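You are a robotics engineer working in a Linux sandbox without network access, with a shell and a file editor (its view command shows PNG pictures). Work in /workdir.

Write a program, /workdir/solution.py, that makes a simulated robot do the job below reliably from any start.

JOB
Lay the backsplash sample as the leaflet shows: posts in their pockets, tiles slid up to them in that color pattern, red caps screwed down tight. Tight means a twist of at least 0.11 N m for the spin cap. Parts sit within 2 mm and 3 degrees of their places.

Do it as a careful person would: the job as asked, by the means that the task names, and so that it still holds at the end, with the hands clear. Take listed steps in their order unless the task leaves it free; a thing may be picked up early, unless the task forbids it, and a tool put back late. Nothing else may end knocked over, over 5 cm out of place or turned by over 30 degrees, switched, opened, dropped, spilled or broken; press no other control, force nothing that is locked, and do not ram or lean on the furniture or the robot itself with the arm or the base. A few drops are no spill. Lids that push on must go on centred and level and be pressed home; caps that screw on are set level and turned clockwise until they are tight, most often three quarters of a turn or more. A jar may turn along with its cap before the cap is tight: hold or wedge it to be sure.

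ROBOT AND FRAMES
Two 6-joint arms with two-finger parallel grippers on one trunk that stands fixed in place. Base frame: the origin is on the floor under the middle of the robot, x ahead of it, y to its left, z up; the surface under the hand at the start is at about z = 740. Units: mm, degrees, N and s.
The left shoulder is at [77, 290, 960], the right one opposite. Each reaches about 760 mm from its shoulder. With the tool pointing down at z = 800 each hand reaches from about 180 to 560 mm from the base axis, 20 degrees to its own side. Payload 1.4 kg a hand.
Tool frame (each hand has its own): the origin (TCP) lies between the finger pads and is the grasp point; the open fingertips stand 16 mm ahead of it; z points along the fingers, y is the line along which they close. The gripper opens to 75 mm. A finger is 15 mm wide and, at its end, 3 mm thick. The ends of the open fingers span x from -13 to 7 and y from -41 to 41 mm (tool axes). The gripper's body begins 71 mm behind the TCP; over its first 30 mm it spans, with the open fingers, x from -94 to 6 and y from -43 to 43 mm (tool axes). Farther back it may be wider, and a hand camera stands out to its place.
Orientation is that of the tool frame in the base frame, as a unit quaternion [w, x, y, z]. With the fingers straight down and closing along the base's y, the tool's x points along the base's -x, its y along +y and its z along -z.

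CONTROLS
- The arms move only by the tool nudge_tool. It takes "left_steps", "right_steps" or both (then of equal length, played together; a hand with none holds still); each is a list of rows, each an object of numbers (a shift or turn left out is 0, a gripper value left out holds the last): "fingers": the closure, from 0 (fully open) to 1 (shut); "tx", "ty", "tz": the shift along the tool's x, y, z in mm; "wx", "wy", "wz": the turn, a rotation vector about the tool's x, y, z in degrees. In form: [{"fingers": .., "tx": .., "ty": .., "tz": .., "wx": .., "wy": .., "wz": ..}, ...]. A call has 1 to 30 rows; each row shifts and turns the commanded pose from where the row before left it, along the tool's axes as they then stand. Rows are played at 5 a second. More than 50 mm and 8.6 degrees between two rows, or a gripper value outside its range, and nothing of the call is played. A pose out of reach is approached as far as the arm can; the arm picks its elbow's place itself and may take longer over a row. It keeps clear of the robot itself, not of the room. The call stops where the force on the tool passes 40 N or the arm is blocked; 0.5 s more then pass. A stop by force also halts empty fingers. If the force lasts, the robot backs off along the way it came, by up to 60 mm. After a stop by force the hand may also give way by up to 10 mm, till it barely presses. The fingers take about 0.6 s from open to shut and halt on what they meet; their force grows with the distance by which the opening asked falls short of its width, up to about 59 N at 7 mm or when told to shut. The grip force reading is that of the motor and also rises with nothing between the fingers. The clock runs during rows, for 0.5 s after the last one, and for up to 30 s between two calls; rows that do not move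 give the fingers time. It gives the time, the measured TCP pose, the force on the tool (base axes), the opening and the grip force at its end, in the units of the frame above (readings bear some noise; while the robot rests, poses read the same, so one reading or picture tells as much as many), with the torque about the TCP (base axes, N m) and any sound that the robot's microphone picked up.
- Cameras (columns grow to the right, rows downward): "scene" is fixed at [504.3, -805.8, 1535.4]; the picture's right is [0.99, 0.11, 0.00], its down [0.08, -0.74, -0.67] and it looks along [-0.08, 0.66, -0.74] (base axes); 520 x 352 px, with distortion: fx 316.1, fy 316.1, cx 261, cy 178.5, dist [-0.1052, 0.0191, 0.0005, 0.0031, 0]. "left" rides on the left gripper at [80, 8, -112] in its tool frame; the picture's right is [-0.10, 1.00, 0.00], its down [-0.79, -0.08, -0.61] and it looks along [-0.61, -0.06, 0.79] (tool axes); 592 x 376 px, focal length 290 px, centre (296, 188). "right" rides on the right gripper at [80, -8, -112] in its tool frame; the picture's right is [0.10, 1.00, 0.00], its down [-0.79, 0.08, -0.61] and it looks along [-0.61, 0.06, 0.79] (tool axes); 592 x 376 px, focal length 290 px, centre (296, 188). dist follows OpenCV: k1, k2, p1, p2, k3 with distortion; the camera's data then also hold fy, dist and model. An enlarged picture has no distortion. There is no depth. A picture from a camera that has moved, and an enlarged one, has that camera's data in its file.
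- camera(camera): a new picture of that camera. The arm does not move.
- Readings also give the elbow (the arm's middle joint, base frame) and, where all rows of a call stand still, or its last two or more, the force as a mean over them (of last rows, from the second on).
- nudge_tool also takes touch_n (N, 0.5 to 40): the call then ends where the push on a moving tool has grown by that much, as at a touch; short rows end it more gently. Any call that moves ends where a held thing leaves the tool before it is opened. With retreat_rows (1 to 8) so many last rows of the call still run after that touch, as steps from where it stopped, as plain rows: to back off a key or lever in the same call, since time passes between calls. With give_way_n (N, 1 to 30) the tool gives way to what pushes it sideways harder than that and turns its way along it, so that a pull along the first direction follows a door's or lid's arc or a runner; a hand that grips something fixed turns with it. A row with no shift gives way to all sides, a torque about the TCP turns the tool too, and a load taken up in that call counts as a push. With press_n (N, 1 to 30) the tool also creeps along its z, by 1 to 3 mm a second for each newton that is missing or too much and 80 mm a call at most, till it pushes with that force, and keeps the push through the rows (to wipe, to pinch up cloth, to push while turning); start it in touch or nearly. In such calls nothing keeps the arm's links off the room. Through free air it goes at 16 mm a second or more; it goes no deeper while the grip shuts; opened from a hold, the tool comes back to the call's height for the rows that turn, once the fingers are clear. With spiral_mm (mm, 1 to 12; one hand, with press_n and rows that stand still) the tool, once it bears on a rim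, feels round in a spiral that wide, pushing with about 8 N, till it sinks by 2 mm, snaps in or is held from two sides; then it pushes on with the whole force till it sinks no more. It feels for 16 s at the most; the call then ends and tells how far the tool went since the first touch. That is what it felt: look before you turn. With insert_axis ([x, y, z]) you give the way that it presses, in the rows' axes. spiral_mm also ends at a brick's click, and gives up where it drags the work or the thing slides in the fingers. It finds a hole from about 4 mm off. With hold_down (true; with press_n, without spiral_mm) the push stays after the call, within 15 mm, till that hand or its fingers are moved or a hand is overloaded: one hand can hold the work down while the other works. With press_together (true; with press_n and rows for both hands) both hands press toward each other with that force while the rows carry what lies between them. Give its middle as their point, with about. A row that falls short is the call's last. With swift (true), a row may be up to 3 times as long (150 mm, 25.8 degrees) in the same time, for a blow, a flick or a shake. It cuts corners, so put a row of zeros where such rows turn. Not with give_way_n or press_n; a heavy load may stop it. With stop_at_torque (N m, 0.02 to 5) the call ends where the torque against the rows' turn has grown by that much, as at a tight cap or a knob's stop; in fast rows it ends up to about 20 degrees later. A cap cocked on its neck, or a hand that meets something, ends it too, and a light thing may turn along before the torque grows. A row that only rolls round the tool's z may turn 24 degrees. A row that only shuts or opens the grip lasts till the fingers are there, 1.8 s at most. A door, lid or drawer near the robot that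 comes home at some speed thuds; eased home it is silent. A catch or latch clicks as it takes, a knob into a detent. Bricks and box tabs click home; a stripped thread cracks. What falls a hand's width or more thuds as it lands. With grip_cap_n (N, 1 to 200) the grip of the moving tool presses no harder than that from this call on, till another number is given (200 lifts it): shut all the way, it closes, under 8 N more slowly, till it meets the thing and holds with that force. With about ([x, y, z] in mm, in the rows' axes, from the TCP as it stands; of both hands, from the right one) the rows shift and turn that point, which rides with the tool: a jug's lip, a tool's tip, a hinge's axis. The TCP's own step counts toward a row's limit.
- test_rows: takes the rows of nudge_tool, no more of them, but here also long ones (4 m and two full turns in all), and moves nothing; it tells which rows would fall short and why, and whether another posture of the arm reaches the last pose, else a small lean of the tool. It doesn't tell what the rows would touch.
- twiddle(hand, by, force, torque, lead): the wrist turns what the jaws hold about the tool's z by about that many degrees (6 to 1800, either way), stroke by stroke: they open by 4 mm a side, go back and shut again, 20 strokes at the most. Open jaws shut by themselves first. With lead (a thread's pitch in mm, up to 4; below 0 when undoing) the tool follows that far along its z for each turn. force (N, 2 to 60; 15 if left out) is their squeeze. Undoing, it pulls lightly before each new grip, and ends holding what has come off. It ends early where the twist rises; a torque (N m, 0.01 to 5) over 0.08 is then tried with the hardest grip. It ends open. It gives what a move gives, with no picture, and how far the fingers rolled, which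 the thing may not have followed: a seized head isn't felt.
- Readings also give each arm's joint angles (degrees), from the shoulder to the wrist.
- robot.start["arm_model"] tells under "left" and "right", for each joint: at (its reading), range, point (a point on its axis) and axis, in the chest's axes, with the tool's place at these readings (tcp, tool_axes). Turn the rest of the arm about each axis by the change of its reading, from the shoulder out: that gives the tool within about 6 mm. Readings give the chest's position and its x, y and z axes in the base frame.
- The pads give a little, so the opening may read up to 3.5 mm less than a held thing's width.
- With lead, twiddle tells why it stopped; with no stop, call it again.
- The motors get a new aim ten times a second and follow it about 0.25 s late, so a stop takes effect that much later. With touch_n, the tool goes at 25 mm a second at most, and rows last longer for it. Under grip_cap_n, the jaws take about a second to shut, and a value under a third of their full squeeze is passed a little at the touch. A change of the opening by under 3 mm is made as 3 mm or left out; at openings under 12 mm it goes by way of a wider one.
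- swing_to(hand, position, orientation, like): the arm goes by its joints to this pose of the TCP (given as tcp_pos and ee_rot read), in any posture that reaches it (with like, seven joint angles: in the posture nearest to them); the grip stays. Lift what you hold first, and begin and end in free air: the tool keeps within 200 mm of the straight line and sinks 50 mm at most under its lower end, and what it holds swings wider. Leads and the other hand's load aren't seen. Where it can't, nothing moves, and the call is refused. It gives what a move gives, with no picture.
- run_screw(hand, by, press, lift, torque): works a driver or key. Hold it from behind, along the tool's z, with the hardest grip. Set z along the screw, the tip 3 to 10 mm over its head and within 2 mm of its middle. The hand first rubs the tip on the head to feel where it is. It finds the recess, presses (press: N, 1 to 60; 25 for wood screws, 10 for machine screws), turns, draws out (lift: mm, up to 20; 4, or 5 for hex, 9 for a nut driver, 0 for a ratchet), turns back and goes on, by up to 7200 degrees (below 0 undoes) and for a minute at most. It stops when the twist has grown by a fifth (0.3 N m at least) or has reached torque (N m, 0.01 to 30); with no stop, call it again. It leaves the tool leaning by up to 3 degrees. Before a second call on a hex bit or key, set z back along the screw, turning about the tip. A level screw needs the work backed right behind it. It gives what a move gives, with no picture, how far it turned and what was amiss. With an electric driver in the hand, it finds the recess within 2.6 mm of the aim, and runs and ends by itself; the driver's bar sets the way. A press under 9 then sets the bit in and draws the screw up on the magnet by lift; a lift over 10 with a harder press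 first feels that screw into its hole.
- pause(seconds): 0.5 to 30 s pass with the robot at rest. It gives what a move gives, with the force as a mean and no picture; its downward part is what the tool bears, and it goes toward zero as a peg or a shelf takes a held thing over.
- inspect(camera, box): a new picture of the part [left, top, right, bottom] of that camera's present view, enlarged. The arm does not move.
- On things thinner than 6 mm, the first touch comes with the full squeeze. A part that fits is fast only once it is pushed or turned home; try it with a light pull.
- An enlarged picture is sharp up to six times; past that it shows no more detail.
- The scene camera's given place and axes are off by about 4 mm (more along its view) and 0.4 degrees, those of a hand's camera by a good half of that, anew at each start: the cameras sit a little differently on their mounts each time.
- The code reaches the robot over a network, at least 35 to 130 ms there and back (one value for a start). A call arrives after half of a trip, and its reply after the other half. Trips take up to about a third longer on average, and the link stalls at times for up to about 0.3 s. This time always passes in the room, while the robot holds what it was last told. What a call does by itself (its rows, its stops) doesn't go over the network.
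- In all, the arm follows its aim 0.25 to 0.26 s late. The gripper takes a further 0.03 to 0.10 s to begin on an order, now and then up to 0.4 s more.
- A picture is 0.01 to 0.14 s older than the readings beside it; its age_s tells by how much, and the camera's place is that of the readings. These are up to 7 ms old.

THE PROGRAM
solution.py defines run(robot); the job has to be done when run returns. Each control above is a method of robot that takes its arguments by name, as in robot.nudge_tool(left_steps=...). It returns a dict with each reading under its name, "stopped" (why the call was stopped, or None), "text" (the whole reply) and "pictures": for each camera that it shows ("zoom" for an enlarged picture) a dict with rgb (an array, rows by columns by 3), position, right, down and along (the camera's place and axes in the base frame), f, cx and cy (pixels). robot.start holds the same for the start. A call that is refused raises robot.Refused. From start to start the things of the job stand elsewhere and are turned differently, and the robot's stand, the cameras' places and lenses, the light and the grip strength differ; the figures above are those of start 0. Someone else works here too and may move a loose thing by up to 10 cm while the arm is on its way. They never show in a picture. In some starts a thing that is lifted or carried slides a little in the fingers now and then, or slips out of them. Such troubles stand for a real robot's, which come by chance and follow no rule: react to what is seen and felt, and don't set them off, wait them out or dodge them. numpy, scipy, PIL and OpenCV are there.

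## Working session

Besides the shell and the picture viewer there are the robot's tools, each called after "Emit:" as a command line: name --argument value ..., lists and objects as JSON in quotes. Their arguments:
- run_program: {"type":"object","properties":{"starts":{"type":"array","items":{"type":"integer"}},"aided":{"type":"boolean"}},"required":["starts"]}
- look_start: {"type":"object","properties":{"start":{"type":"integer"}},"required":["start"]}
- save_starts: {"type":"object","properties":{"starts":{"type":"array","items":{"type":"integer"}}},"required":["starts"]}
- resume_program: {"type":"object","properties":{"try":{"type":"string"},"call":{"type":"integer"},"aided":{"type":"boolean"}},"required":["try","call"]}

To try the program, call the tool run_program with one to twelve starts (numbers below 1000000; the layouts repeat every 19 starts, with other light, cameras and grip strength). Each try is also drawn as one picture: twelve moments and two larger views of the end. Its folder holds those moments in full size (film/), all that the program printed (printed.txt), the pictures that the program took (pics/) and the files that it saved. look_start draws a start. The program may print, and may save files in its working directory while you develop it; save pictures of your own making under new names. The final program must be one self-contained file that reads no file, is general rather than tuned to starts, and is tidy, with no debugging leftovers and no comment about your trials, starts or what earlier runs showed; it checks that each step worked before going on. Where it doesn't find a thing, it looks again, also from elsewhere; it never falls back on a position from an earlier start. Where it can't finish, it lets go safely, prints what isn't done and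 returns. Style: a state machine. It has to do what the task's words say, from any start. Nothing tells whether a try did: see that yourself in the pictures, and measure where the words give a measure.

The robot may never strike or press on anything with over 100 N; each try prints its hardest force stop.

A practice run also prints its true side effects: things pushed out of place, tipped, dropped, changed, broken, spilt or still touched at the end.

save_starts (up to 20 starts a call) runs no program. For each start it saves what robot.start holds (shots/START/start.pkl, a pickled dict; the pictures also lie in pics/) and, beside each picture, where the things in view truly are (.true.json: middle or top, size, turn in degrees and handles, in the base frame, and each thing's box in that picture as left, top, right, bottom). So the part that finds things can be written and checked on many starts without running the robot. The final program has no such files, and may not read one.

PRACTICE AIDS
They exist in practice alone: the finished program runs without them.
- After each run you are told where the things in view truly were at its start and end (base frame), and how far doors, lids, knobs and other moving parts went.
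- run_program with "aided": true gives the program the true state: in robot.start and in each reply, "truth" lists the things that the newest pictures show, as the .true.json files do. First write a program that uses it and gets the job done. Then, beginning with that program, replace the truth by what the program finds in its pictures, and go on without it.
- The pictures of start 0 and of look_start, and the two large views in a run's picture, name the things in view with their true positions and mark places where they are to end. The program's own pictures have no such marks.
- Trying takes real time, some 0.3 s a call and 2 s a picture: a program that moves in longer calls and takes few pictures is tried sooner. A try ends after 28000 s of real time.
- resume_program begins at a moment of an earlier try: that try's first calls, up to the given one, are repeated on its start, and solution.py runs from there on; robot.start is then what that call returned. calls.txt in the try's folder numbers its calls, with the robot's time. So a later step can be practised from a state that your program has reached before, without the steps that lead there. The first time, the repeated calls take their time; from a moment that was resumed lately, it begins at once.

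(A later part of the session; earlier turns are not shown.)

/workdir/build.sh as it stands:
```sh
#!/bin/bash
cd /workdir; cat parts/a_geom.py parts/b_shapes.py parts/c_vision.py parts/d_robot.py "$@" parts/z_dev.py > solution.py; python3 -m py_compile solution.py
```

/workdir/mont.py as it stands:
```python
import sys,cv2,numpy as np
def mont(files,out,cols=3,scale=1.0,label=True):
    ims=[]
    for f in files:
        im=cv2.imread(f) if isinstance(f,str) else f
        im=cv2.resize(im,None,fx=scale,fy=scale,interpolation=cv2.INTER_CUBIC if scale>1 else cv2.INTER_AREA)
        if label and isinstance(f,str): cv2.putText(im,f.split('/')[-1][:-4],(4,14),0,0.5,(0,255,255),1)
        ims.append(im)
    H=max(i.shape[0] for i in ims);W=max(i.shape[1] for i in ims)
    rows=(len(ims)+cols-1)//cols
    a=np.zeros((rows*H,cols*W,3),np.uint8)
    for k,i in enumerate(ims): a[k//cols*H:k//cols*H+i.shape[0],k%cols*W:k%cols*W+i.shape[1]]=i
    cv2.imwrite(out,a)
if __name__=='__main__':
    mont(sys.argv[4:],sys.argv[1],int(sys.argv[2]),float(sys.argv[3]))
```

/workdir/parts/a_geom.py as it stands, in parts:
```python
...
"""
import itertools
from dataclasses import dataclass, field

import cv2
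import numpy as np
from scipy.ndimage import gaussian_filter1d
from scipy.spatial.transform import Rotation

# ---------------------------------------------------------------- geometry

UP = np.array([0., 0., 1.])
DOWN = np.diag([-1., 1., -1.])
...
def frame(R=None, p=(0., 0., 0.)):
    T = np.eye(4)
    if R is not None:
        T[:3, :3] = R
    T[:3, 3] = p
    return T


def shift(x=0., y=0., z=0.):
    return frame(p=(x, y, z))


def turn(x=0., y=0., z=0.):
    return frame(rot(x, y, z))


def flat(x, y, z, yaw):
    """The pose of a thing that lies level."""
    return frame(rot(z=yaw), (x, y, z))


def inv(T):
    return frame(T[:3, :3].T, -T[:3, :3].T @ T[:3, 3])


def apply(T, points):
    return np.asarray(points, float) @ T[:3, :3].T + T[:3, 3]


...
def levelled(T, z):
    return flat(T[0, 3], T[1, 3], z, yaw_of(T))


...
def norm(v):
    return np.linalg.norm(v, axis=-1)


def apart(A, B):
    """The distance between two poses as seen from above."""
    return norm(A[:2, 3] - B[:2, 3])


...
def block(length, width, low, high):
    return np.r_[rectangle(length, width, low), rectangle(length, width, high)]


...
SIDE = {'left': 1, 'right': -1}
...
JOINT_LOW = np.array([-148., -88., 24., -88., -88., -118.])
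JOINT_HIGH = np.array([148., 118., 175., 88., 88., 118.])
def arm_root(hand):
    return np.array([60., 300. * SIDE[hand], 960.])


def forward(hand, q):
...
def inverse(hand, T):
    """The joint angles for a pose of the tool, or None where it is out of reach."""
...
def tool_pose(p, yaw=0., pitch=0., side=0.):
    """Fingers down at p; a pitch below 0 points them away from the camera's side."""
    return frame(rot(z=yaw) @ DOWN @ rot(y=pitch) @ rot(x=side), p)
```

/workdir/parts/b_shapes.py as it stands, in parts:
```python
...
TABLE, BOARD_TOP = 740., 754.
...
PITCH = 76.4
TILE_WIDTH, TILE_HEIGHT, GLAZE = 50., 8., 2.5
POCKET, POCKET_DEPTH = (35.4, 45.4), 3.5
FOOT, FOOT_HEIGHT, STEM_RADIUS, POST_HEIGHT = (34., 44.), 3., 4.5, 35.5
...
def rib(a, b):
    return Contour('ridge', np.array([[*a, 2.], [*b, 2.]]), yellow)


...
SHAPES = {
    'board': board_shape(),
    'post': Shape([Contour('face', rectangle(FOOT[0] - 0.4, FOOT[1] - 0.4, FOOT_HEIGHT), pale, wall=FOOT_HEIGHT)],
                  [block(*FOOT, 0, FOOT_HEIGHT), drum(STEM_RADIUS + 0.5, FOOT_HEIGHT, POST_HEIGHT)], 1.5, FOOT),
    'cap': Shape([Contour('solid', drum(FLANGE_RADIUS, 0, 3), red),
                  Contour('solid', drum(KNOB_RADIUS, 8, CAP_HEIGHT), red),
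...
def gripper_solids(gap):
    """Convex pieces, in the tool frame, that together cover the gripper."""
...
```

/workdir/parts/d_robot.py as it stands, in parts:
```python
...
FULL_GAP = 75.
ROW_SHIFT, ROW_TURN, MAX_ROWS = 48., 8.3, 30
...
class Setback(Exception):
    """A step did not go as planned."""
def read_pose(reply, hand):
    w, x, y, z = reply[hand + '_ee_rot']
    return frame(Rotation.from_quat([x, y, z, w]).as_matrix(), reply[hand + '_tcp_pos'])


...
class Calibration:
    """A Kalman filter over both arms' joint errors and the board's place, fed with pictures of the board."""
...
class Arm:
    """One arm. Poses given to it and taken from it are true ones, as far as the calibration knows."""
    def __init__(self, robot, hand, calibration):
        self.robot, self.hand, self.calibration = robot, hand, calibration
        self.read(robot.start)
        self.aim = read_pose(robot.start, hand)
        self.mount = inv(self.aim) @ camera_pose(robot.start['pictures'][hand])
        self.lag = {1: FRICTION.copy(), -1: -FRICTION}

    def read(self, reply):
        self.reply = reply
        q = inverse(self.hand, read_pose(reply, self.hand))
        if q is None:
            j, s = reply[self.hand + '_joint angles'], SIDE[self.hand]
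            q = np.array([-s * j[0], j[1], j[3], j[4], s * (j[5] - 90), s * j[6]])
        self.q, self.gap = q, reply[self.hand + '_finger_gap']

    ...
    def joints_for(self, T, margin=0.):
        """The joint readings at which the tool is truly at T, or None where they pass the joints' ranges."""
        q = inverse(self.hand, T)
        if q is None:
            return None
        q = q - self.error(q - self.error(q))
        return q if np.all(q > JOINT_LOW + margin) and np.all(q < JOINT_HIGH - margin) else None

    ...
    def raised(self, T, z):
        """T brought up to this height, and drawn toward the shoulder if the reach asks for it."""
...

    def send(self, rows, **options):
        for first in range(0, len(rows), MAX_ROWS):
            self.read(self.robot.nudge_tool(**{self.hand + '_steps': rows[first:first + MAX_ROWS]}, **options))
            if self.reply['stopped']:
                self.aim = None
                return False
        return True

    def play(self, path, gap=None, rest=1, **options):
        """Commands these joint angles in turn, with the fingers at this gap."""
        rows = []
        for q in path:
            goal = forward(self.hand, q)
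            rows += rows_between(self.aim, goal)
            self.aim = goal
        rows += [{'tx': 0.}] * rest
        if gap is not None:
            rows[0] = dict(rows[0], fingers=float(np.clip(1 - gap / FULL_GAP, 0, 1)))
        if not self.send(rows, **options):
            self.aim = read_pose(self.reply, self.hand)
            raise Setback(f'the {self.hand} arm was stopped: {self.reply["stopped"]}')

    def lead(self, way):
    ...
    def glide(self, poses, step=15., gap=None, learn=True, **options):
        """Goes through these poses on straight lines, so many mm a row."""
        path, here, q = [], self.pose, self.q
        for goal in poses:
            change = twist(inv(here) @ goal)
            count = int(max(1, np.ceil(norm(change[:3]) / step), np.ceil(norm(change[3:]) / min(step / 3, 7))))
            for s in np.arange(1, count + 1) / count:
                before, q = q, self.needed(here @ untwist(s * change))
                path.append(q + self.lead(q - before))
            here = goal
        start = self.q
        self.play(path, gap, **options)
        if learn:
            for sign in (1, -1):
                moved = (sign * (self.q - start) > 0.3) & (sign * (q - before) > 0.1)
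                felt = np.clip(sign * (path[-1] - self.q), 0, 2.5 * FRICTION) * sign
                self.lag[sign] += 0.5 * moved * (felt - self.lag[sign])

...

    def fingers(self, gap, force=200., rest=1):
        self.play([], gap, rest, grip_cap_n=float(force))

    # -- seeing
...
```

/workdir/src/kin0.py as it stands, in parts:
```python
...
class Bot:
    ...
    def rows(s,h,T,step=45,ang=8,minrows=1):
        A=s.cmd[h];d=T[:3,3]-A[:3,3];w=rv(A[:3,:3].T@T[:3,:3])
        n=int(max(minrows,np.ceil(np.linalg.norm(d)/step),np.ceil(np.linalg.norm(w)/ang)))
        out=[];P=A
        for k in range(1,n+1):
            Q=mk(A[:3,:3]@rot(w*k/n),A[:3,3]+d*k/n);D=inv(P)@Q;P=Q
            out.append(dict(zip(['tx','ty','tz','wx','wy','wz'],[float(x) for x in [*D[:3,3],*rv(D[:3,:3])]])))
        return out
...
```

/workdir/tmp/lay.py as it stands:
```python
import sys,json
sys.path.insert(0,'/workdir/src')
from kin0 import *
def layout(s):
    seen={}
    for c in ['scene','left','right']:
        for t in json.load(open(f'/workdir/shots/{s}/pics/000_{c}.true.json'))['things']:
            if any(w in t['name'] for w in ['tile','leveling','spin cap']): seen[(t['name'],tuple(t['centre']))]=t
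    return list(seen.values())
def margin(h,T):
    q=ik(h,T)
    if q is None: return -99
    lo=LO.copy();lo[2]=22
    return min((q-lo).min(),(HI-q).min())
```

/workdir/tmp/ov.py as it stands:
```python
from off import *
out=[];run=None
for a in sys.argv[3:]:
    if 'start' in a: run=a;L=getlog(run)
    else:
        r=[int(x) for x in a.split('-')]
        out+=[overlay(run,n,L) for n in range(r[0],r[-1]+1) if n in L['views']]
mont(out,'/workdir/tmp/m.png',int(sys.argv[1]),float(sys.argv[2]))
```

```bash
cd /workdir/tmp && cat > t10.py <<'EOF'
from off import *
from lay import layout
SL={'p1':(-76.4,0),'p2':(76.4,0),'gR':(-76.4,48.4),'wR':(76.4,48.4),'wh':(-114.6,-48.4),'gF':(0,-48.4),'bh':(114.6,-48.4)}
def d(p): return [int(norm(np.array(p[:2])-arm_root(h)[:2])) for h in ('left','right')]
for s in range(19):
    T=layout(s);b=[t for t in T if 'backer' in t['name']][0];B=flat(*b['centre'][:2],754,b['yaw'])
    lf=[t for t in T if 'leaflet' in t['name']]
    print(s,'B',b['centre'][:2],b['yaw'],'leaf',[(t['centre'][:2],t['yaw']) for t in lf][:1],' '.join('%s%d/%d'%(k,*d(apply(B,(*p,0)))) for k,p in SL.items()))
    print('    ',' '.join('%s(%d,%d,%d)%s'%(''.join(w[0] for w in t['name'].split()[:2]),*t['centre'][:2],t['yaw'],min(d(t['centre']))) for t in sorted(T,key=lambda t:(t['centre'][1]>b['centre'][1],t['name'])) if 'board' not in t['name'] and 'leaflet' not in t['name']))
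EOF
python3 t10.py
```

```text
0 B [382.0, -107.0] -65.0 leaf [] p1444/390 p2593/375 gR460/437 wR605/423 wh396/359 gF509/327 bh623/333
     bh(377,-426,-94)341 gl(537,-436,-94)496 lp(393,-529,178)404 sc(281,-377,157)234 wh(457,-431,-94)418 gl(463,240,-80)407 lp(307,166,167)281 sc(365,300,40)305 wl(542,253,-80)484
1 B [384.0, -96.0] -98.0 leaf [] p1463/436 p2566/338 gR503/469 wR599/381 wh401/436 gF477/347 bh566/277
     bh(376,-544,-79)399 gl(533,-512,-79)518 lp(354,-456,-149)332 sc(416,-453,-112)387 wh(455,-528,-79)456 gl(430,205,-90)382 lp(307,226,-152)257 sc(238,227,-111)192 wl(510,205,-90)459
2 B [453.0, -5.0] 103.0 leaf [] p1558/465 p2440/526 gR533/419 wR407/486 wh617/504 gF529/536 bh452/588
     bh(444,-331,-97)385 gl(603,-351,-97)545 lp(501,-436,-123)461 sc(376,-283,-97)316 wh(523,-341,-97)464 gl(534,305,-93)474 lp(408,380,75)357 sc(337,265,-20)279 wl(614,301,-93)554
3 B [317.0, -153.0] 99.0 leaf [([695.0, -205.0], -101.0)] p1592/278 p2450/330 gR579/230 wR432/291 wh645/325 gF539/341 bh438/392
     bh(339,-482,-96)333 gl(498,-499,-96)481 lp(407,-393,-155)359 sc(418,-582,149)455 wh(419,-491,-96)406 gl(378,192,-99)335 sc(303,233,152)252 wl(457,179,-99)415
4 B [534.0, -80.0] -80.0 leaf [] p1552/547 p2666/508 gR588/592 wR697/556 wh491/520 gF576/475 bh671/457
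     bh(450,-395,-90)401 gl(610,-395,-90)558 lp(501,-491,49)480 sc(333,-479,137)326 wh(530,-395,-90)479 gl(531,255,-99)473 lp(402,180,149)362 sc(334,198,-14)292 wl(610,242,-99)553
5 B [402.0, -184.0] 89.0 leaf [] p1655/342 p2532/393 gR631/295 wR502/352 wh714/388 gF622/407 bh539/454
     bh(347,-488,-88)343 gl(507,-482,-88)482 lp(276,-530,-88)315 sc(420,-558,-94)442 wh(427,-485,-88)410 gl(409,163,-89)374 lp(293,198,-110)254 sc(337,121,116)329 wl(489,165,-89)449
6 B [377.0, -16.0] -106.0 leaf [] p1416/491 p2489/363 gR461/516 wR528/395 wh358/507 gF405/401 bh476/303
     bh(356,-340,-94)298 gl(515,-352,-94)457 lp(443,-424,76)402 sc(456,-267,111)397 wh(436,-346,-94)378 gl(449,340,-85)391 lp(351,361,141)297 sc(376,261,67)318 wl(529,348,-85)471
7 B [500.0, -162.0] -101.0 leaf [] p1597/502 p2685/430 gR639/541 wR722/475 wh536/489 gF599/419 bh675/372
     bh(413,-500,-89)405 gl(573,-498,-89)549 lp(283,-566,83)347 sc(324,-418,39)289 wh(493,-499,-89)476 gl(475,161,-97)437 lp(329,251,-177)273 sc(414,215,6)364 wl(555,151,-97)516
8 B [470.0, -111.0] 103.0 leaf [] p1646/442 p2517/472 gR625/393 wR490/428 wh703/490 gF607/498 bh518/532
     bh(487,-453,-88)453 gl(647,-446,-88)604 lp(377,-524,24)388 sc(371,-377,-110)320 wh(567,-449,-88)528 gl(526,228,-87)471 lp(436,213,175)385 sc(346,198,-176)303 wl(606,233,-87)550
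9 B [540.0, -12.0] -84.0 leaf [] p1527/596 p2623/532 gR569/637 wR658/578 wh466/577 gF535/516 bh618/474
     bh(482,-371,-69)427 gl(632,-314,-69)572 lp(523,-253,-120)465 sc(568,-420,-146)521 wh(557,-343,-69)498 gl(536,311,-85)476 lp(415,397,-172)368 sc(338,301,74)278 wl(616,318,-85)556
10 B [545.0, -120.0] 91.0 leaf [] p1694/497 p2593/547 gR662/449 wR555/504 wh755/539 gF678/563 bh612/607
     bh(441,-452,-98)410 gl(600,-473,-98)567 lp(354,-421,127)317 sc(457,-537,-176)462 wh(521,-462,-98)488 gl(573,191,-92)524 lp(442,277,15)382 sc(506,271,156)446 wl(653,188,-92)603
11 B [405.0, -248.0] -90.0 leaf [] p1584/368 p2713/345 gR614/413 wR737/394 wh525/340 gF623/301 bh725/303
     bh(350,-557,-89)387 gl(510,-555,-89)517 lp(364,-638,21)454 sc(237,-476,-33)249 wh(430,-556,-89)449 gl(380,174,-96)343 lp(290,91,-95)310 sc(311,202,-79)269 wl(459,166,-96)420
12 B [363.0, -48.0] -99.0 leaf [] p1416/454 p2513/340 gR458/483 wR548/378 wh355/462 gF425/364 bh511/278
     bh(318,-480,-76)314 gl(474,-441,-76)437 lp(327,-377,157)277 sc(239,-483,157)255 wh(396,-460,-76)372 gl(379,287,-85)319 lp(270,337,-16)213 sc(237,257,-79)182 wl(459,294,-85)399
13 B [462.0, -225.0] -94.0 leaf [] p1606/434 p2720/396 gR641/478 wR750/444 wh544/409 gF630/362 bh723/347
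     bh(385,-536,-87)401 gl(545,-527,-87)535 lp(481,-631,85)535 sc(345,-617,-29)426 wh(465,-531,-87)466 gl(484,106,-84)466 lp(325,169,119)295 sc(312,67,95)343 wl(564,113,-84)537
14 B [374.0, -35.0] 93.0 leaf [] p1519/369 p2403/461 gR493/327 wR369/428 wh579/398 gF491/450 bh417/522
     bh(347,-355,-85)292 gl(507,-342,-85)448 lp(232,-427,-168)213 sc(360,-436,-36)329 wh(427,-349,-85)370 gl(447,335,-120)388 lp(367,338,-16)309 sc(314,380,-173)266 wl(517,295,-120)457
15 B [448.0, -131.0] 8.0 leaf [] p1540/350 p2625/497 gR498/368 wR589/510 wh569/300 gF620/412 bh687/526
     bh(412,-534,-90)422 gl(572,-535,-90)563 lp(353,-432,-2)321 sc(344,-594,-34)408 wh(492,-535,-90)491 gl(488,172,-73)446 lp(362,220,153)312 sc(443,63,-158)450 wl(565,195,-73)515
16 B [447.0, -44.0] -13.0 leaf [] p1452/415 p2585/519 gR427/455 wR567/552 wh451/353 gF542/430 bh641/520
     bh(447,-498,-81)434 gl(605,-472,-81)571 lp(349,-513,177)359 sc(290,-367,21)239 wh(526,-485,-81)501 gl(515,271,-99)455 lp(302,287,-47)242 sc(382,301,174)322 wl(594,258,-99)535
17 B [531.0, -49.0] -99.0 leaf [] p1555/582 p2625/491 gR600/619 wR665/533 wh496/576 gF543/495 bh609/430
     bh(459,-374,-99)405 gl(617,-400,-99)565 lp(391,-466,-122)370 sc(431,-295,67)371 wh(538,-387,-99)485 gl(530,255,-90)472 lp(456,249,-62)399 sc(361,353,77)305 wl(610,255,-90)551
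18 B [465.0, -118.0] 85.0 leaf [] p1634/412 p2535/485 gR602/367 wR496/448 wh695/447 gF619/486 bh556/547
     bh(425,-473,-95)403 gl(584,-487,-95)556 lp(379,-543,113)401 sc(439,-383,-82)387 wh(505,-480,-95)480 gl(531,226,-91)476 lp(332,117,116)327 sc(439,207,160)390 wl(611,225,-91)556
```

```bash
cd /workdir/tmp && cat > t11.py <<'EOF'
from off import *
from lay import layout
SL={'gR':(-76.4,48.4,150),'wR':(76.4,48.4,150),'wh':(-114.6,-48.4,74),'gF':(0,-48.4,150),'bh':(114.6,-48.4,74)}
def ok(h,T,m=4):
    q=inverse(h,T);return q is not None and np.all(q>JOINT_LOW+m) and np.all(q<JOINT_HIGH-m)
def need(h,P,L,pitches,offs):
    for side in range(0,31,2):
        for pitch in pitches:
            for off in offs:
                for yaw in (0,180):
                    for sg in (1,-1):
                        if ok(h,P@turn(x=sg*side)@tool_pose((off*(L-50)/100,0,17),yaw,pitch)): return side
    return 99
for s in range(19):
    T=layout(s);b=[t for t in T if 'backer' in t['name']][0];B=flat(*b['centre'][:2],754,b['yaw'])
    out=[]
    for k,(x,y,L) in SL.items():
        P=B@shift(x,y)
        out.append('%s %2d/%2d>%2d/%2d'%(k,*[need(h,P,L,(0,),(-10,10)) for h in SIDE],*[need(h,P,L,(0,10,20,25,-20),(-45,-20,0,20,45)) for h in SIDE]))
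    far=[t for t in T if 'long' in t['name'] and t['centre'][0]>500]
    print('%2d'%s,' | '.join(out),' src',[need('left' if t['centre'][1]>b['centre'][1] else 'right',flat(*t['centre'][:2],754,t['yaw']),150,(0,10,20,-20),(-45,-20,0,20,45)) for t in far])
EOF
python3 t11.py
```

```text
 0 gR  0/ 0> 0/ 0 | wR 99/ 0> 0/ 0 | wh  0/ 0> 0/ 0 | gF 99/ 0> 0/ 0 | bh 99/ 0>99/ 0  src [0, 0]
 1 gR  0/ 0> 0/ 0 | wR 99/ 0> 4/ 0 | wh  0/ 0> 0/ 0 | gF  0/ 0> 0/ 0 | bh 99/ 0> 0/ 0  src [0, 0]
 2 gR 18/ 0> 0/ 0 | wR  0/ 0> 0/ 0 | wh 99/ 0>18/ 0 | gF 10/ 0> 0/ 0 | bh  0/24> 0/ 0  src [4, 6, 0]
 3 gR 99/ 0> 0/ 0 | wR  0/ 0> 0/ 0 | wh 99/ 0>99/ 0 | gF 28/ 0> 0/ 0 | bh  0/ 0> 0/ 0  src []
 4 gR 28/12> 2/ 6 | wR 99/ 6>99/ 6 | wh  0/ 0> 0/ 0 | gF 99/ 0> 0/ 0 | bh 99/ 0>99/ 0  src [6, 6, 0]
 5 gR 99/ 0>14/ 0 | wR  2/ 0> 0/ 0 | wh 99/ 0>99/ 0 | gF 99/ 0>10/ 0 | bh 14/ 0> 0/ 0  src [0]
 6 gR  0/ 8> 0/ 0 | wR  6/ 0> 0/ 0 | wh  0/14> 0/ 0 | gF  0/ 0> 0/ 0 | bh  0/ 0> 0/ 0  src [0, 0]
 7 gR 22/10>12/ 0 | wR 99/ 0>99/ 0 | wh  0/ 0> 0/ 0 | gF 30/ 0> 6/ 0 | bh 99/ 0>99/ 0  src [0, 0]
 8 gR 99/ 0>10/ 0 | wR  0/ 0> 0/ 0 | wh 99/ 0>99/ 0 | gF 99/ 0> 4/ 0 | bh  8/ 0> 0/ 0  src [14, 4, 0]
 9 gR 16/99> 0/10 | wR 99/10>22/ 6 | wh  0/24> 0/ 6 | gF 10/ 0> 0/ 0 | bh 99/ 0>18/ 0  src [0, 6, 0]
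10 gR 99/ 0>24/ 0 | wR 16/ 0> 0/ 0 | wh 99/ 2>99/ 2 | gF 99/ 6>28/ 2 | bh 30/28> 6/ 6  src [8, 16, 0]
11 gR 99/ 0> 8/ 0 | wR 99/ 0>99/ 0 | wh 14/ 0> 0/ 0 | gF 99/ 0>10/ 0 | bh 99/ 0>99/ 0  src [0]
12 gR  0/ 0> 0/ 0 | wR 14/ 0> 0/ 0 | wh  0/ 0> 0/ 0 | gF  0/ 0> 0/ 0 | bh  8/ 0> 0/ 0  src []
13 gR 99/ 0>18/ 0 | wR 99/ 0>99/ 0 | wh 16/ 0> 0/ 0 | gF 99/ 0>12/ 0 | bh 99/ 0>99/ 0  src [0, 0]
14 gR  0/ 0> 0/ 0 | wR  0/ 0> 0/ 0 | wh 99/ 0> 4/ 0 | gF  0/ 0> 0/ 0 | bh  0/ 8> 0/ 0  src [0, 0]
15 gR  0/ 0> 0/ 0 | wR 30/12> 2/ 0 | wh  6/ 0> 0/ 0 | gF 99/ 0> 4/ 0 | bh 99/99>99/ 0  src [0, 0]
16 gR  0/ 0> 0/ 0 | wR 99/18> 0/ 0 | wh  0/ 0> 0/ 0 | gF 20/ 0> 0/ 0 | bh 99/12>99/ 0  src [0, 2, 0]
17 gR 14/99>10/12 | wR 99/ 0>16/ 0 | wh  0/99> 0/ 4 | gF 10/ 0> 0/ 0 | bh 99/ 0>14/ 0  src [8, 6, 0]
18 gR 99/ 0> 4/ 0 | wR  0/ 0> 0/ 0 | wh 99/ 0>99/ 0 | gF 99/ 0>12/ 0 | bh 14/14> 0/ 0  src [2, 6, 0]
```

```bash
cd /workdir/tmp && grep -E "camera|inspect" ../runs/011_start0/calls.txt | head -30 | tr '\n' ';'; python3 ov.py 3 1 011_start0 3-22; python3 - <<'EOF'
from off import *
import time
T=tool_pose((400,-200,780),30,-10);cal=Calibration()
a=Arm.__new__(Arm);a.hand='right';a.calibration=cal
t=time.time()
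for _ in range(1000): a.joints_for(T)
print(time.time()-t)
EOF
```

```text
3 5.8 s camera;5 8.5 s camera;7 11.2 s camera;9 14.3 s camera;11 21.0 s camera;12 21.2 s inspect;14 22.5 s camera;15 22.7 s inspect;19 28.8 s inspect;21 34.6 s inspect;22 34.7 s camera;27 38.6 s camera;32 44.6 s inspect;36 47.9 s camera;37 48.0 s inspect;40 48.9 s camera;42 55.4 s camera;43 55.5 s inspect;46 57.7 s camera;47 57.9 s inspect;52 64.0 s inspect;54 67.8 s inspect;55 67.9 s camera;60 71.8 s camera;67 79.0 s camera;68 79.1 s inspect;76 89.3 s camera;77 89.4 s inspect;79 92.8 s camera;80 93.0 s inspect;0.05756831169128418
```

View /workdir/tmp/m.png

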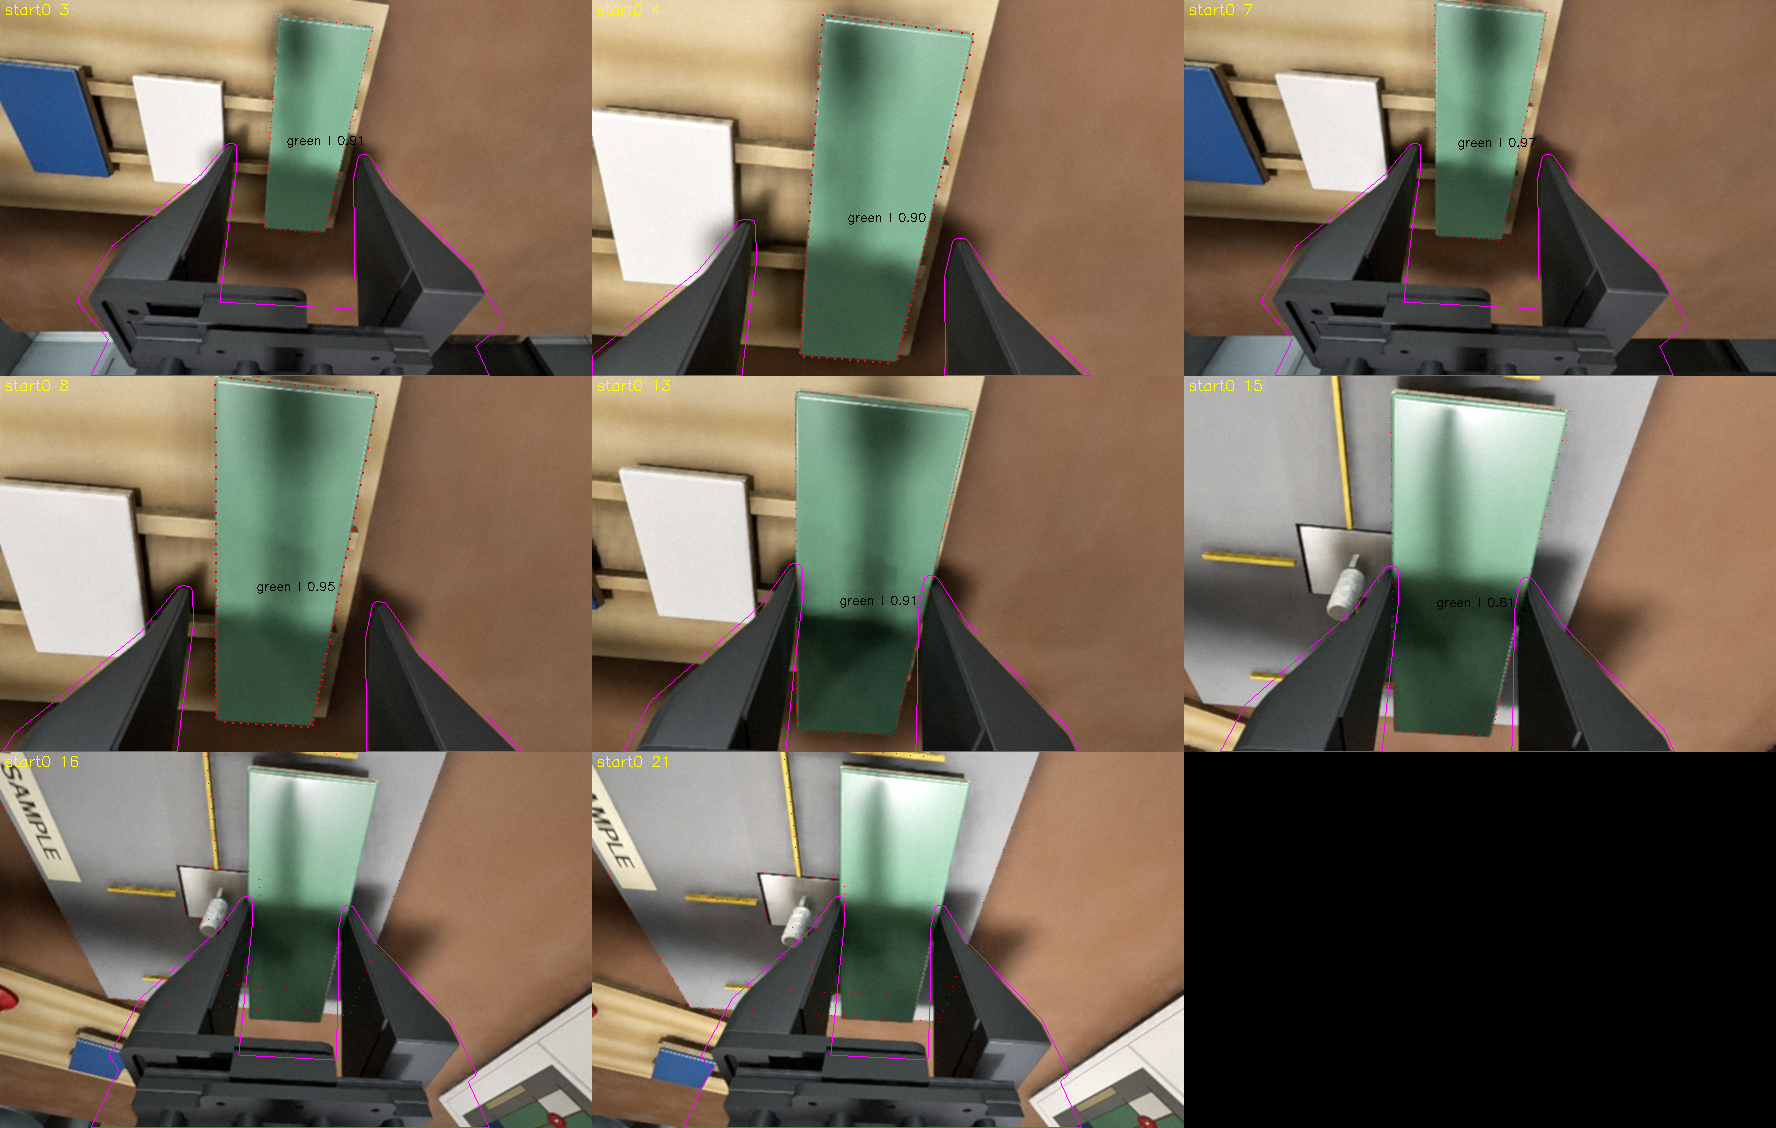

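```bash
cd /workdir && python3 - <<'EOF'
import re
p='parts/a_geom.py';s=open(p).read()
s=s.replace('''import itertools
from dataclasses import dataclass, field

import cv2
import numpy as np
from scipy.ndimage import gaussian_filter1d
''','''import itertools
from collections import Counter
from dataclasses import dataclass
from enum import Enum, auto
from functools import lru_cache

import cv2
import numpy as np
from scipy.ndimage import gaussian_filter1d
from scipy.spatial import ConvexHull
''')
s=s.replace('''def inv(T):''','''def about(point, T):
    """The turn T, made about this point."""
    return shift(*point) @ T @ shift(*-np.asarray(point, float))


def inv(T):''')
open(p,'w').write(s)

p='parts/d_robot.py';s=open(p).read()
s=s.replace("np.ceil(norm(change[3:]) / min(step / 3, 7))","np.ceil(norm(change[3:]) / min(step / 3, 7.6))")
s=s.replace('''    def send(self, rows, **options):
        for first in range(0, len(rows), MAX_ROWS):
            self.read(self.robot.nudge_tool(**{self.hand + '_steps': rows[first:first + MAX_ROWS]}, **options))
            if self.reply['stopped']:
                self.aim = None
                return False
        return True

''','')
s=s.replace('''        if not self.send(rows, **options):
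            self.aim = read_pose(self.reply, self.hand)
            raise Setback(f'the {self.hand} arm was stopped: {self.reply["stopped"]}')
''','''        for first in range(0, len(rows), MAX_ROWS):
            self.read(self.robot.nudge_tool(**{self.hand + '_steps': rows[first:first + MAX_ROWS]}, **options))
            if self.reply['stopped']:
                self.aim, self.aim_known = read_pose(self.reply, self.hand), False
                raise Setback(f'the {self.hand} arm was stopped: {self.reply["stopped"]}')

    def settle(self):
        """Gives the arm an absolute command, as a stopped call leaves open how far its rows were played."""
        if self.aim_known:
            return
        here = forward(self.hand, self.q)
        x, y, z, w = Rotation.from_matrix(here[:3, :3]).as_quat().tolist()
        self.read(self.robot.swing_to(hand=self.hand, position=here[:3, 3].tolist(), orientation=[w, x, y, z],
                                      like=list(self.reply[self.hand + '_joint angles'])))
        self.aim, self.aim_known = here, not self.reply['stopped']
''')
s=s.replace('''        self.aim = read_pose(robot.start, hand)
''','''        self.aim, self.aim_known = read_pose(robot.start, hand), False
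''')
s=s.replace('''    def fingers(self, gap, force=200., rest=1):
        self.play([], gap, rest, grip_cap_n=float(force))
''','''    def rise(self, z, gap=None):
        """Goes straight up to this height."""
        here = self.pose
        if z > here[2, 3] + 1:
            self.glide([self.raised(here, level) for level in np.linspace(here[2, 3], z, 4)[1:]], 15, gap)

    def grip(self, force):
        self.play([], 0., 5, grip_cap_n=float(force))

    def release(self, gap):
        """Takes the push off what the fingers hold, and opens them."""
        self.play([self.q])
        self.play([], gap, 2)
''')
open(p,'w').write(s)
EOF
cat > parts/e_plan.py <<'EOF'


# ---------------------------------------------------------------- what goes where, and by which grip

ROW_HOME, ROW_ENTRY = 26.4, 48.4
THREAD_START, THREAD_PITCH = 17., 3.
MARGIN_SPOTS = [(x, side) for x in (-130, -70, 0, 70, 130) for side in (-1, 1)]


@dataclass(frozen=True)
class Slot:
    """A place on the board, whose label lies at -y. Row 1 is the rear row and row -1 the front one."""
    kind: str
    x: float
    row: int = 0

    @property
    def home(self):
        return shift(self.x, self.row * ROW_HOME, {'post': -POCKET_DEPTH, 'cap': TILE_HEIGHT}.get(self.kind, 0.))

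    def __str__(self):
        return f"{('', 'rear ', 'front ')[self.row]}{('middle', 'right', 'left')[int(np.sign(self.x))]} {self.kind}"


STAGES = [
    [Slot('post', -PITCH), Slot('post', PITCH)],
    [Slot('green long tile', -PITCH, 1), Slot('white long tile', PITCH, 1)],
    [Slot('white half tile', -1.5 * PITCH, -1), Slot('green long tile', 0., -1), Slot('blue half tile', 1.5 * PITCH, -1)],
    [Slot('cap', -PITCH), Slot('cap', PITCH)],
]
SLOTS = [slot for stage in STAGES for slot in stage]


@dataclass(frozen=True)
class Handling:
    """The fingers' gaps before, in and after a grip, its force, and the turns that leave the thing looking the same."""
    opening: float
    width: float
    release: float
    force: float
    spins: tuple


def handling(kind):
    return {'post': Handling(32., 9.5, 28., 20., (0, 180)),
            'cap': Handling(44., 26.5, 44., 24., tuple(range(0, 360, 45)))}.get(kind, Handling(66., 49., 60., 40., (0, 180)))


@lru_cache(None)
def surface(kind):
    """Points that cover the tops of a thing's solids."""
    points = []
    for solid in SHAPES[kind].solids:
        low, high = solid.min(0), solid.max(0)
        axes = [np.linspace(low[k], high[k], int((high[k] - low[k]) / 5) + 2) for k in (0, 1)]
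        points += [(x, y, high[2]) for x in axes[0] for y in axes[1] if np.hypot(x, y) <= norm(solid[:, :2]).max() + 0.1]
    return np.array(points)


@dataclass(eq=False)
class Thing:
    """Credit tells how well the pictures bear a thing out."""
    kind: str
    pose: np.ndarray
    credit: float = np.inf

    @property
    def solids(self):
        return [apply(self.pose, solid) for solid in SHAPES[self.kind].solids]

    @property
    def corners(self):
        return np.concatenate(self.solids)

    @property
    def points(self):
        return apply(self.pose, surface(self.kind))

    def overlaps(self, other):
        def within(a, b):
            x, y, z = abs(apply(inv(a.pose), b.pose[:3, 3]))
            return x < SHAPES[a.kind].size[0] / 2 + 8 and y < SHAPES[a.kind].size[1] / 2 + 8 and z < 25
        return within(self, other) or within(other, self)


def points_of(things):
    return np.concatenate([thing.points for thing in things] + [np.zeros((0, 3))])


@lru_cache(None)
def gripper_hulls(gap):
    camera = block(50, 56, -150, -100) + (90, 0, 0)
    pieces = gripper_solids(gap) + [camera]
    return [ConvexHull(piece).equations for piece in pieces], np.concatenate(pieces[-2:])


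def crowding(T, gap, obstacles):
    """A cost for the gripper at T coming close to these points, or to the table with its body."""
    hulls, body = gripper_hulls(gap)
    if apply(T, body)[:, 2].min() < BOARD_TOP + 18:
        return np.inf
    near = apply(inv(T), obstacles[norm(obstacles - T[:3, 3]) < 170])
    if not len(near):
        return 0.
    room = min((near @ planes[:, :3].T + planes[:, 3]).max(1).min() for planes in hulls)
    return max(4 - room, 0.) if room > -1 else np.inf


def strain(arm, T, spare=1.):
    """A cost for the arm's posture at T. With less spare it may come closer to the joints' ends."""
    q = arm.joints_for(T, 2 + 4 * spare)
    if q is None or q[2] < 27 + 11 * spare or apart(T @ arm.mount, frame(p=arm_root(arm.hand))) < 130:
        return np.inf
    return max(55 - q[2], 0) / 12 + max(abs(q[5]) - 85, 0) / 20 + max(abs(q[4]) - 40, 0) / 20


def fingertips(gap):
    """Points along the edges of the fingers' lowest parts, in the tool frame."""
    pieces = gripper_solids(gap)[0:4:2]
    return np.concatenate([piece[:4] + s * (piece[4:] - piece[:4]) for piece in pieces for s in np.linspace(0, 0.6, 17)])


def cap_grip(pitch):
    return tool_pose((0, 0, 26), 0, pitch) @ shift(1.5, 0, 0)


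@lru_cache(None)
def grips(kind):
    """The poses of the tool, in a thing's frame, in which it can be held, each with a cost."""
    if kind == 'cap':
        return [(cap_grip(pitch), -pitch / 12) for pitch in (0, -10, -18, -25)]
    if kind == 'post':
        return [(tool_pose((0, 0, 31), yaw, pitch) @ shift(3, 0, 0), -pitch / 12)
                for yaw in range(0, 180, 15) for pitch in (0, -10, -18, -25)]
    offsets = (10, 28, 45, -12, -30, -45) if 'long' in kind else (0, 15, -15)
    found = []
    for pitch, offset in itertools.product((0, 9, 17, 24, -10, -18), offsets):
        tips = apply(tool_pose((0, 0, 0), 0, pitch), fingertips(TILE_WIDTH))
        lift = 1.5 - tips[:, 2].min()
        middle = tips[tips[:, 2] + lift < TILE_HEIGHT, 0].mean()
        found.append((tool_pose((-offset - middle, 0, lift), 0, pitch), abs(pitch) / 15 + abs(offset - offsets[0]) / 35))
    return found


def ways_in(slot):
    """Paths into a slot, as a thing's poses on the board from hovering to resting, each with a cost.

    Posts and tiles go in tilted and short of their places, and are then pushed up to the pocket's corner or the rib.
    """
    if slot.kind == 'cap':
        return [([shift(slot.x, 0, 36), shift(slot.x, 0, 9)], 0.)]
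    ways = []
    if slot.kind == 'post':
        for i, j in itertools.product((-1, 1), repeat=2):
            corner = (i * FOOT[0] / 2, j * FOOT[1] / 2, 0)
            ways.append(([shift(slot.x + i * d, j * d, z) @ about(corner, turn(-j * tilt, i * tilt, 0))
                          for d, z, tilt in ((-2, 4, 5), (-2, -6, 5), (2, -7, 5), (6, -7, 5), (4, -7, 0))], 0.))
        return ways
    half = SHAPES[slot.kind].size[0] / 2
    slope = 3.5 if 'long' in slot.kind else 5.5
    for lead, lean in itertools.product([-np.sign(slot.x)] if slot.x else (-1, 1), range(-12, 13, 3)):
        corner = (lead * half, -np.sign(lean) * TILE_WIDTH / 2, 0)
        ways.append(([shift(slot.x + lead * d, slot.row * ROW_ENTRY, z) @ about(corner, turn(y=lead * tilt) @ turn(x=lean))
                      for d, z, tilt in ((-2.5, 8, slope), (-2.5, -3, slope), (5, -3, slope), (5, -3, 0))], abs(lean) / 2))
    return ways


def ways_aside(kind, spot):
    """The path to a spot on the board's free margin, where a thing can change hands."""
    x, side = spot
    place = shift(x, side * 88) if kind.endswith('tile') else flat(x, side * 80, 0, 90)
    return [([shift(z=8) @ place, shift(z=-3) @ place], abs(x) / 200)]


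def best_take(arm, thing, grip, obstacles, spare=1.):
    """The cost of taking a thing by a grip, and the best of the thing's like poses for it."""
    manner = handling(thing.kind)
    options = []
    for spin in manner.spins:
        pose = thing.pose @ turn(z=spin)
        cost = strain(arm, pose @ grip, spare)
        options.append((cost + crowding(pose @ grip, manner.opening, obstacles) if cost < np.inf else cost, pose))
    return min(options, key=lambda option: option[0])


def best_put(arm, kind, grip, board, ways, obstacles, spare=1.):
    """The cost of putting a held thing down on one of these ways, and the best of them."""
    manner = handling(kind)
    best = (np.inf, None)
    for (way, cost), spin in itertools.product(sorted(ways, key=lambda w: w[1]), manner.spins):
        held = turn(z=spin) @ grip
        for share_of_cost in (lambda: strain(arm, board @ way[-1] @ held, spare), lambda: strain(arm, board @ way[0] @ held, spare),
                              lambda: crowding(board @ shift(z=3) @ way[-1] @ held, manner.release, obstacles)):
            cost += share_of_cost() if cost < best[0] else 0
        if cost < best[0]:
            best = (cost, [pose @ turn(z=spin) for pose in way])
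    return best


@dataclass
class Route:
    """The next move of a thing on its way to a slot: along one of these ways, or drawn nearer by so many mm."""
    cost: float
    thing: Thing
    slot: Slot
    arm: Arm = None
    grip: np.ndarray = None
    ways: list = None
    aside: bool = False
    draw: float = 0.


def toward_robot(tile):
    """A frame at the foot of a tile's far side, with x along the way to the robot."""
    spin = -90 if tile.pose[0, 1] > 0 else 90
    return levelled(tile.pose, tile.pose[2, 3]) @ turn(z=spin) @ shift(-TILE_WIDTH / 2)


def find_route(arms, thing, slot, board, others):
    """The cheapest way to bring a thing to its slot: directly, by the margin, or after drawing it nearer."""
    kind = thing.kind
    obstacles = points_of(others)
    options = [(arm, grip, cost) for arm in arms for grip, cost in grips(kind)]
    entry = ways_in(slot)
    beside = points_of([other for other in others if kind != 'cap' or other.kind != 'post'])

    def takes(item):
        return np.array([cost + best_take(arm, item, grip, obstacles)[0] for arm, grip, cost in options])

    def puts(ways, points):
        return np.array([best_put(arm, kind, grip, board, ways, points)[0] for arm, grip, _ in options])

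    finish = puts(entry, beside)
    legs = [(finish, entry)]
    if (takes(thing) + finish).min() > 4:
        for spot in MARGIN_SPOTS:
            ways = ways_aside(kind, spot)
            resting = Thing(kind, board @ shift(z=3) @ ways[0][0][-1])
            if apart(resting.pose, thing.pose) > 25 and not any(resting.overlaps(other) for other in others):
                legs.append((puts(ways, obstacles) + 5 + (takes(resting) + finish).min(), ways))

    def cheapest(item):
        start = takes(item)
        totals, ways = min(((start + costs, ways) for costs, ways in legs), key=lambda leg: leg[0].min())
        return Route(totals.min(), thing, slot, *options[totals.argmin()][:2], ways, ways is not entry)

    routes = [cheapest(thing)]
    if kind.endswith('tile') and routes[0].cost > 4 and apart(thing.pose, board) > 220:
        way = toward_robot(thing)[:3, 0]
        for length in (25., 45., 65., 85., 105.):
            moved = Thing(kind, shift(*way * length) @ thing.pose)
            if len(obstacles) and norm(obstacles[:, None, :2] - moved.points[None, ::2, :2]).min() < 10:
                break
            routes.append(Route(cheapest(moved).cost + 2 + length / 60, thing, slot, draw=length))
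    return min(routes, key=lambda route: route.cost)


def find_shove(arms, at_work, face, length, obstacles):
    """An arm, a gap and the tool's pose at first touch, to push an upright face along the x axis of its frame."""
    best = (np.inf, None)
    for yaw, pitch, side in itertools.product((0, 90, 180, 270), (0, 12, 22, -12, -22, -32), range(-32, 33, 8)):
        gap = 0. if yaw % 180 else 30.
        if gap and side:
            continue
        T = tool_pose((0, 0, 0), yaw, pitch, side)
        tips = apply(T, fingertips(gap))
        tips[:, 2] -= (lift := tips[:, 2].min() - 1.)
        low = tips[tips[:, 2] < TILE_HEIGHT]
        overhang = low[:, 0].max() - low[low[:, 2] < 4, 0].max()
        touch = face @ shift(-low[:, 0].max(), -low[:, 1].mean(), -lift) @ T
        way = face[:3, 0]
        for arm in arms:
            cost = (abs(pitch) + abs(side)) / 14 + overhang / 2 + gap / 60 + 2 * (arm is not at_work)
            for T in (shift(*-11 * way) @ touch, shift(*length * way) @ touch):
                cost += strain(arm, T, 0.4) if cost < best[0] else 0
                cost += crowding(T, gap, obstacles) if cost < best[0] else 0
            if cost < best[0]:
                best = (cost, (arm, gap, touch))
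    if best[1] is None:
        raise Setback('neither arm can push the tile')
    return best[1]


def find_strokes(arms, at_work, centre):
    """An arm, a grip, and the yaws between which it can turn a cap that stands here."""
    best = (np.inf, None)
    for arm, (grip, cost) in itertools.product(arms, grips('cap')):
        yaws = np.arange(-200, 201, 10)
        costs = np.array([strain(arm, centre @ turn(z=yaw) @ grip, 0.7) for yaw in yaws])
        for span in (6, 12, 18):
            for first in range(len(yaws) - span):
                total = cost + costs[first:first + span + 1].max() + 36 / span + 1.5 * (arm is not at_work)
                if total < best[0]:
                    best = (total, (arm, grip, yaws[first + span], yaws[first]))
    if best[1] is None:
        raise Setback('neither arm can turn the cap')
    return best[1]


def find_vantage(arms, at_work, thing, height):
    """An arm, a gap and a pose of the tool, this far above a thing, from which the camera sees its outline."""
    outline = thing.points[abs(surface(thing.kind)[:, :2] / np.array(SHAPES[thing.kind].size)).max(1) > 0.45]
    best = (np.inf, None)
    for arm, gap in itertools.product(arms, (0., FULL_GAP)):
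        for yaw, pitch, back in itertools.product(range(0, 360, 30), (0, -15), (0, 35, 70)):
            T = levelled(thing.pose, thing.pose[2, 3]) @ turn(z=yaw) @ tool_pose((-back, 0, height), 0, pitch)
            cost = strain(arm, T, 0.4) + back / 100 - pitch / 40 + 3 * (arm is not at_work)
            if cost < best[0]:
                cost += 8 * (1 - arm.in_sight(T, gap, outline).mean()) + abs(arm.joints_for(T) - arm.q).max() / 100
            if cost < best[0]:
                best = (cost, (arm, gap, T))
    if best[1] is None:
        raise Setback(f'neither hand can look at the {thing.kind}')
    return best[1]
EOF
```

```text
(no output)
```

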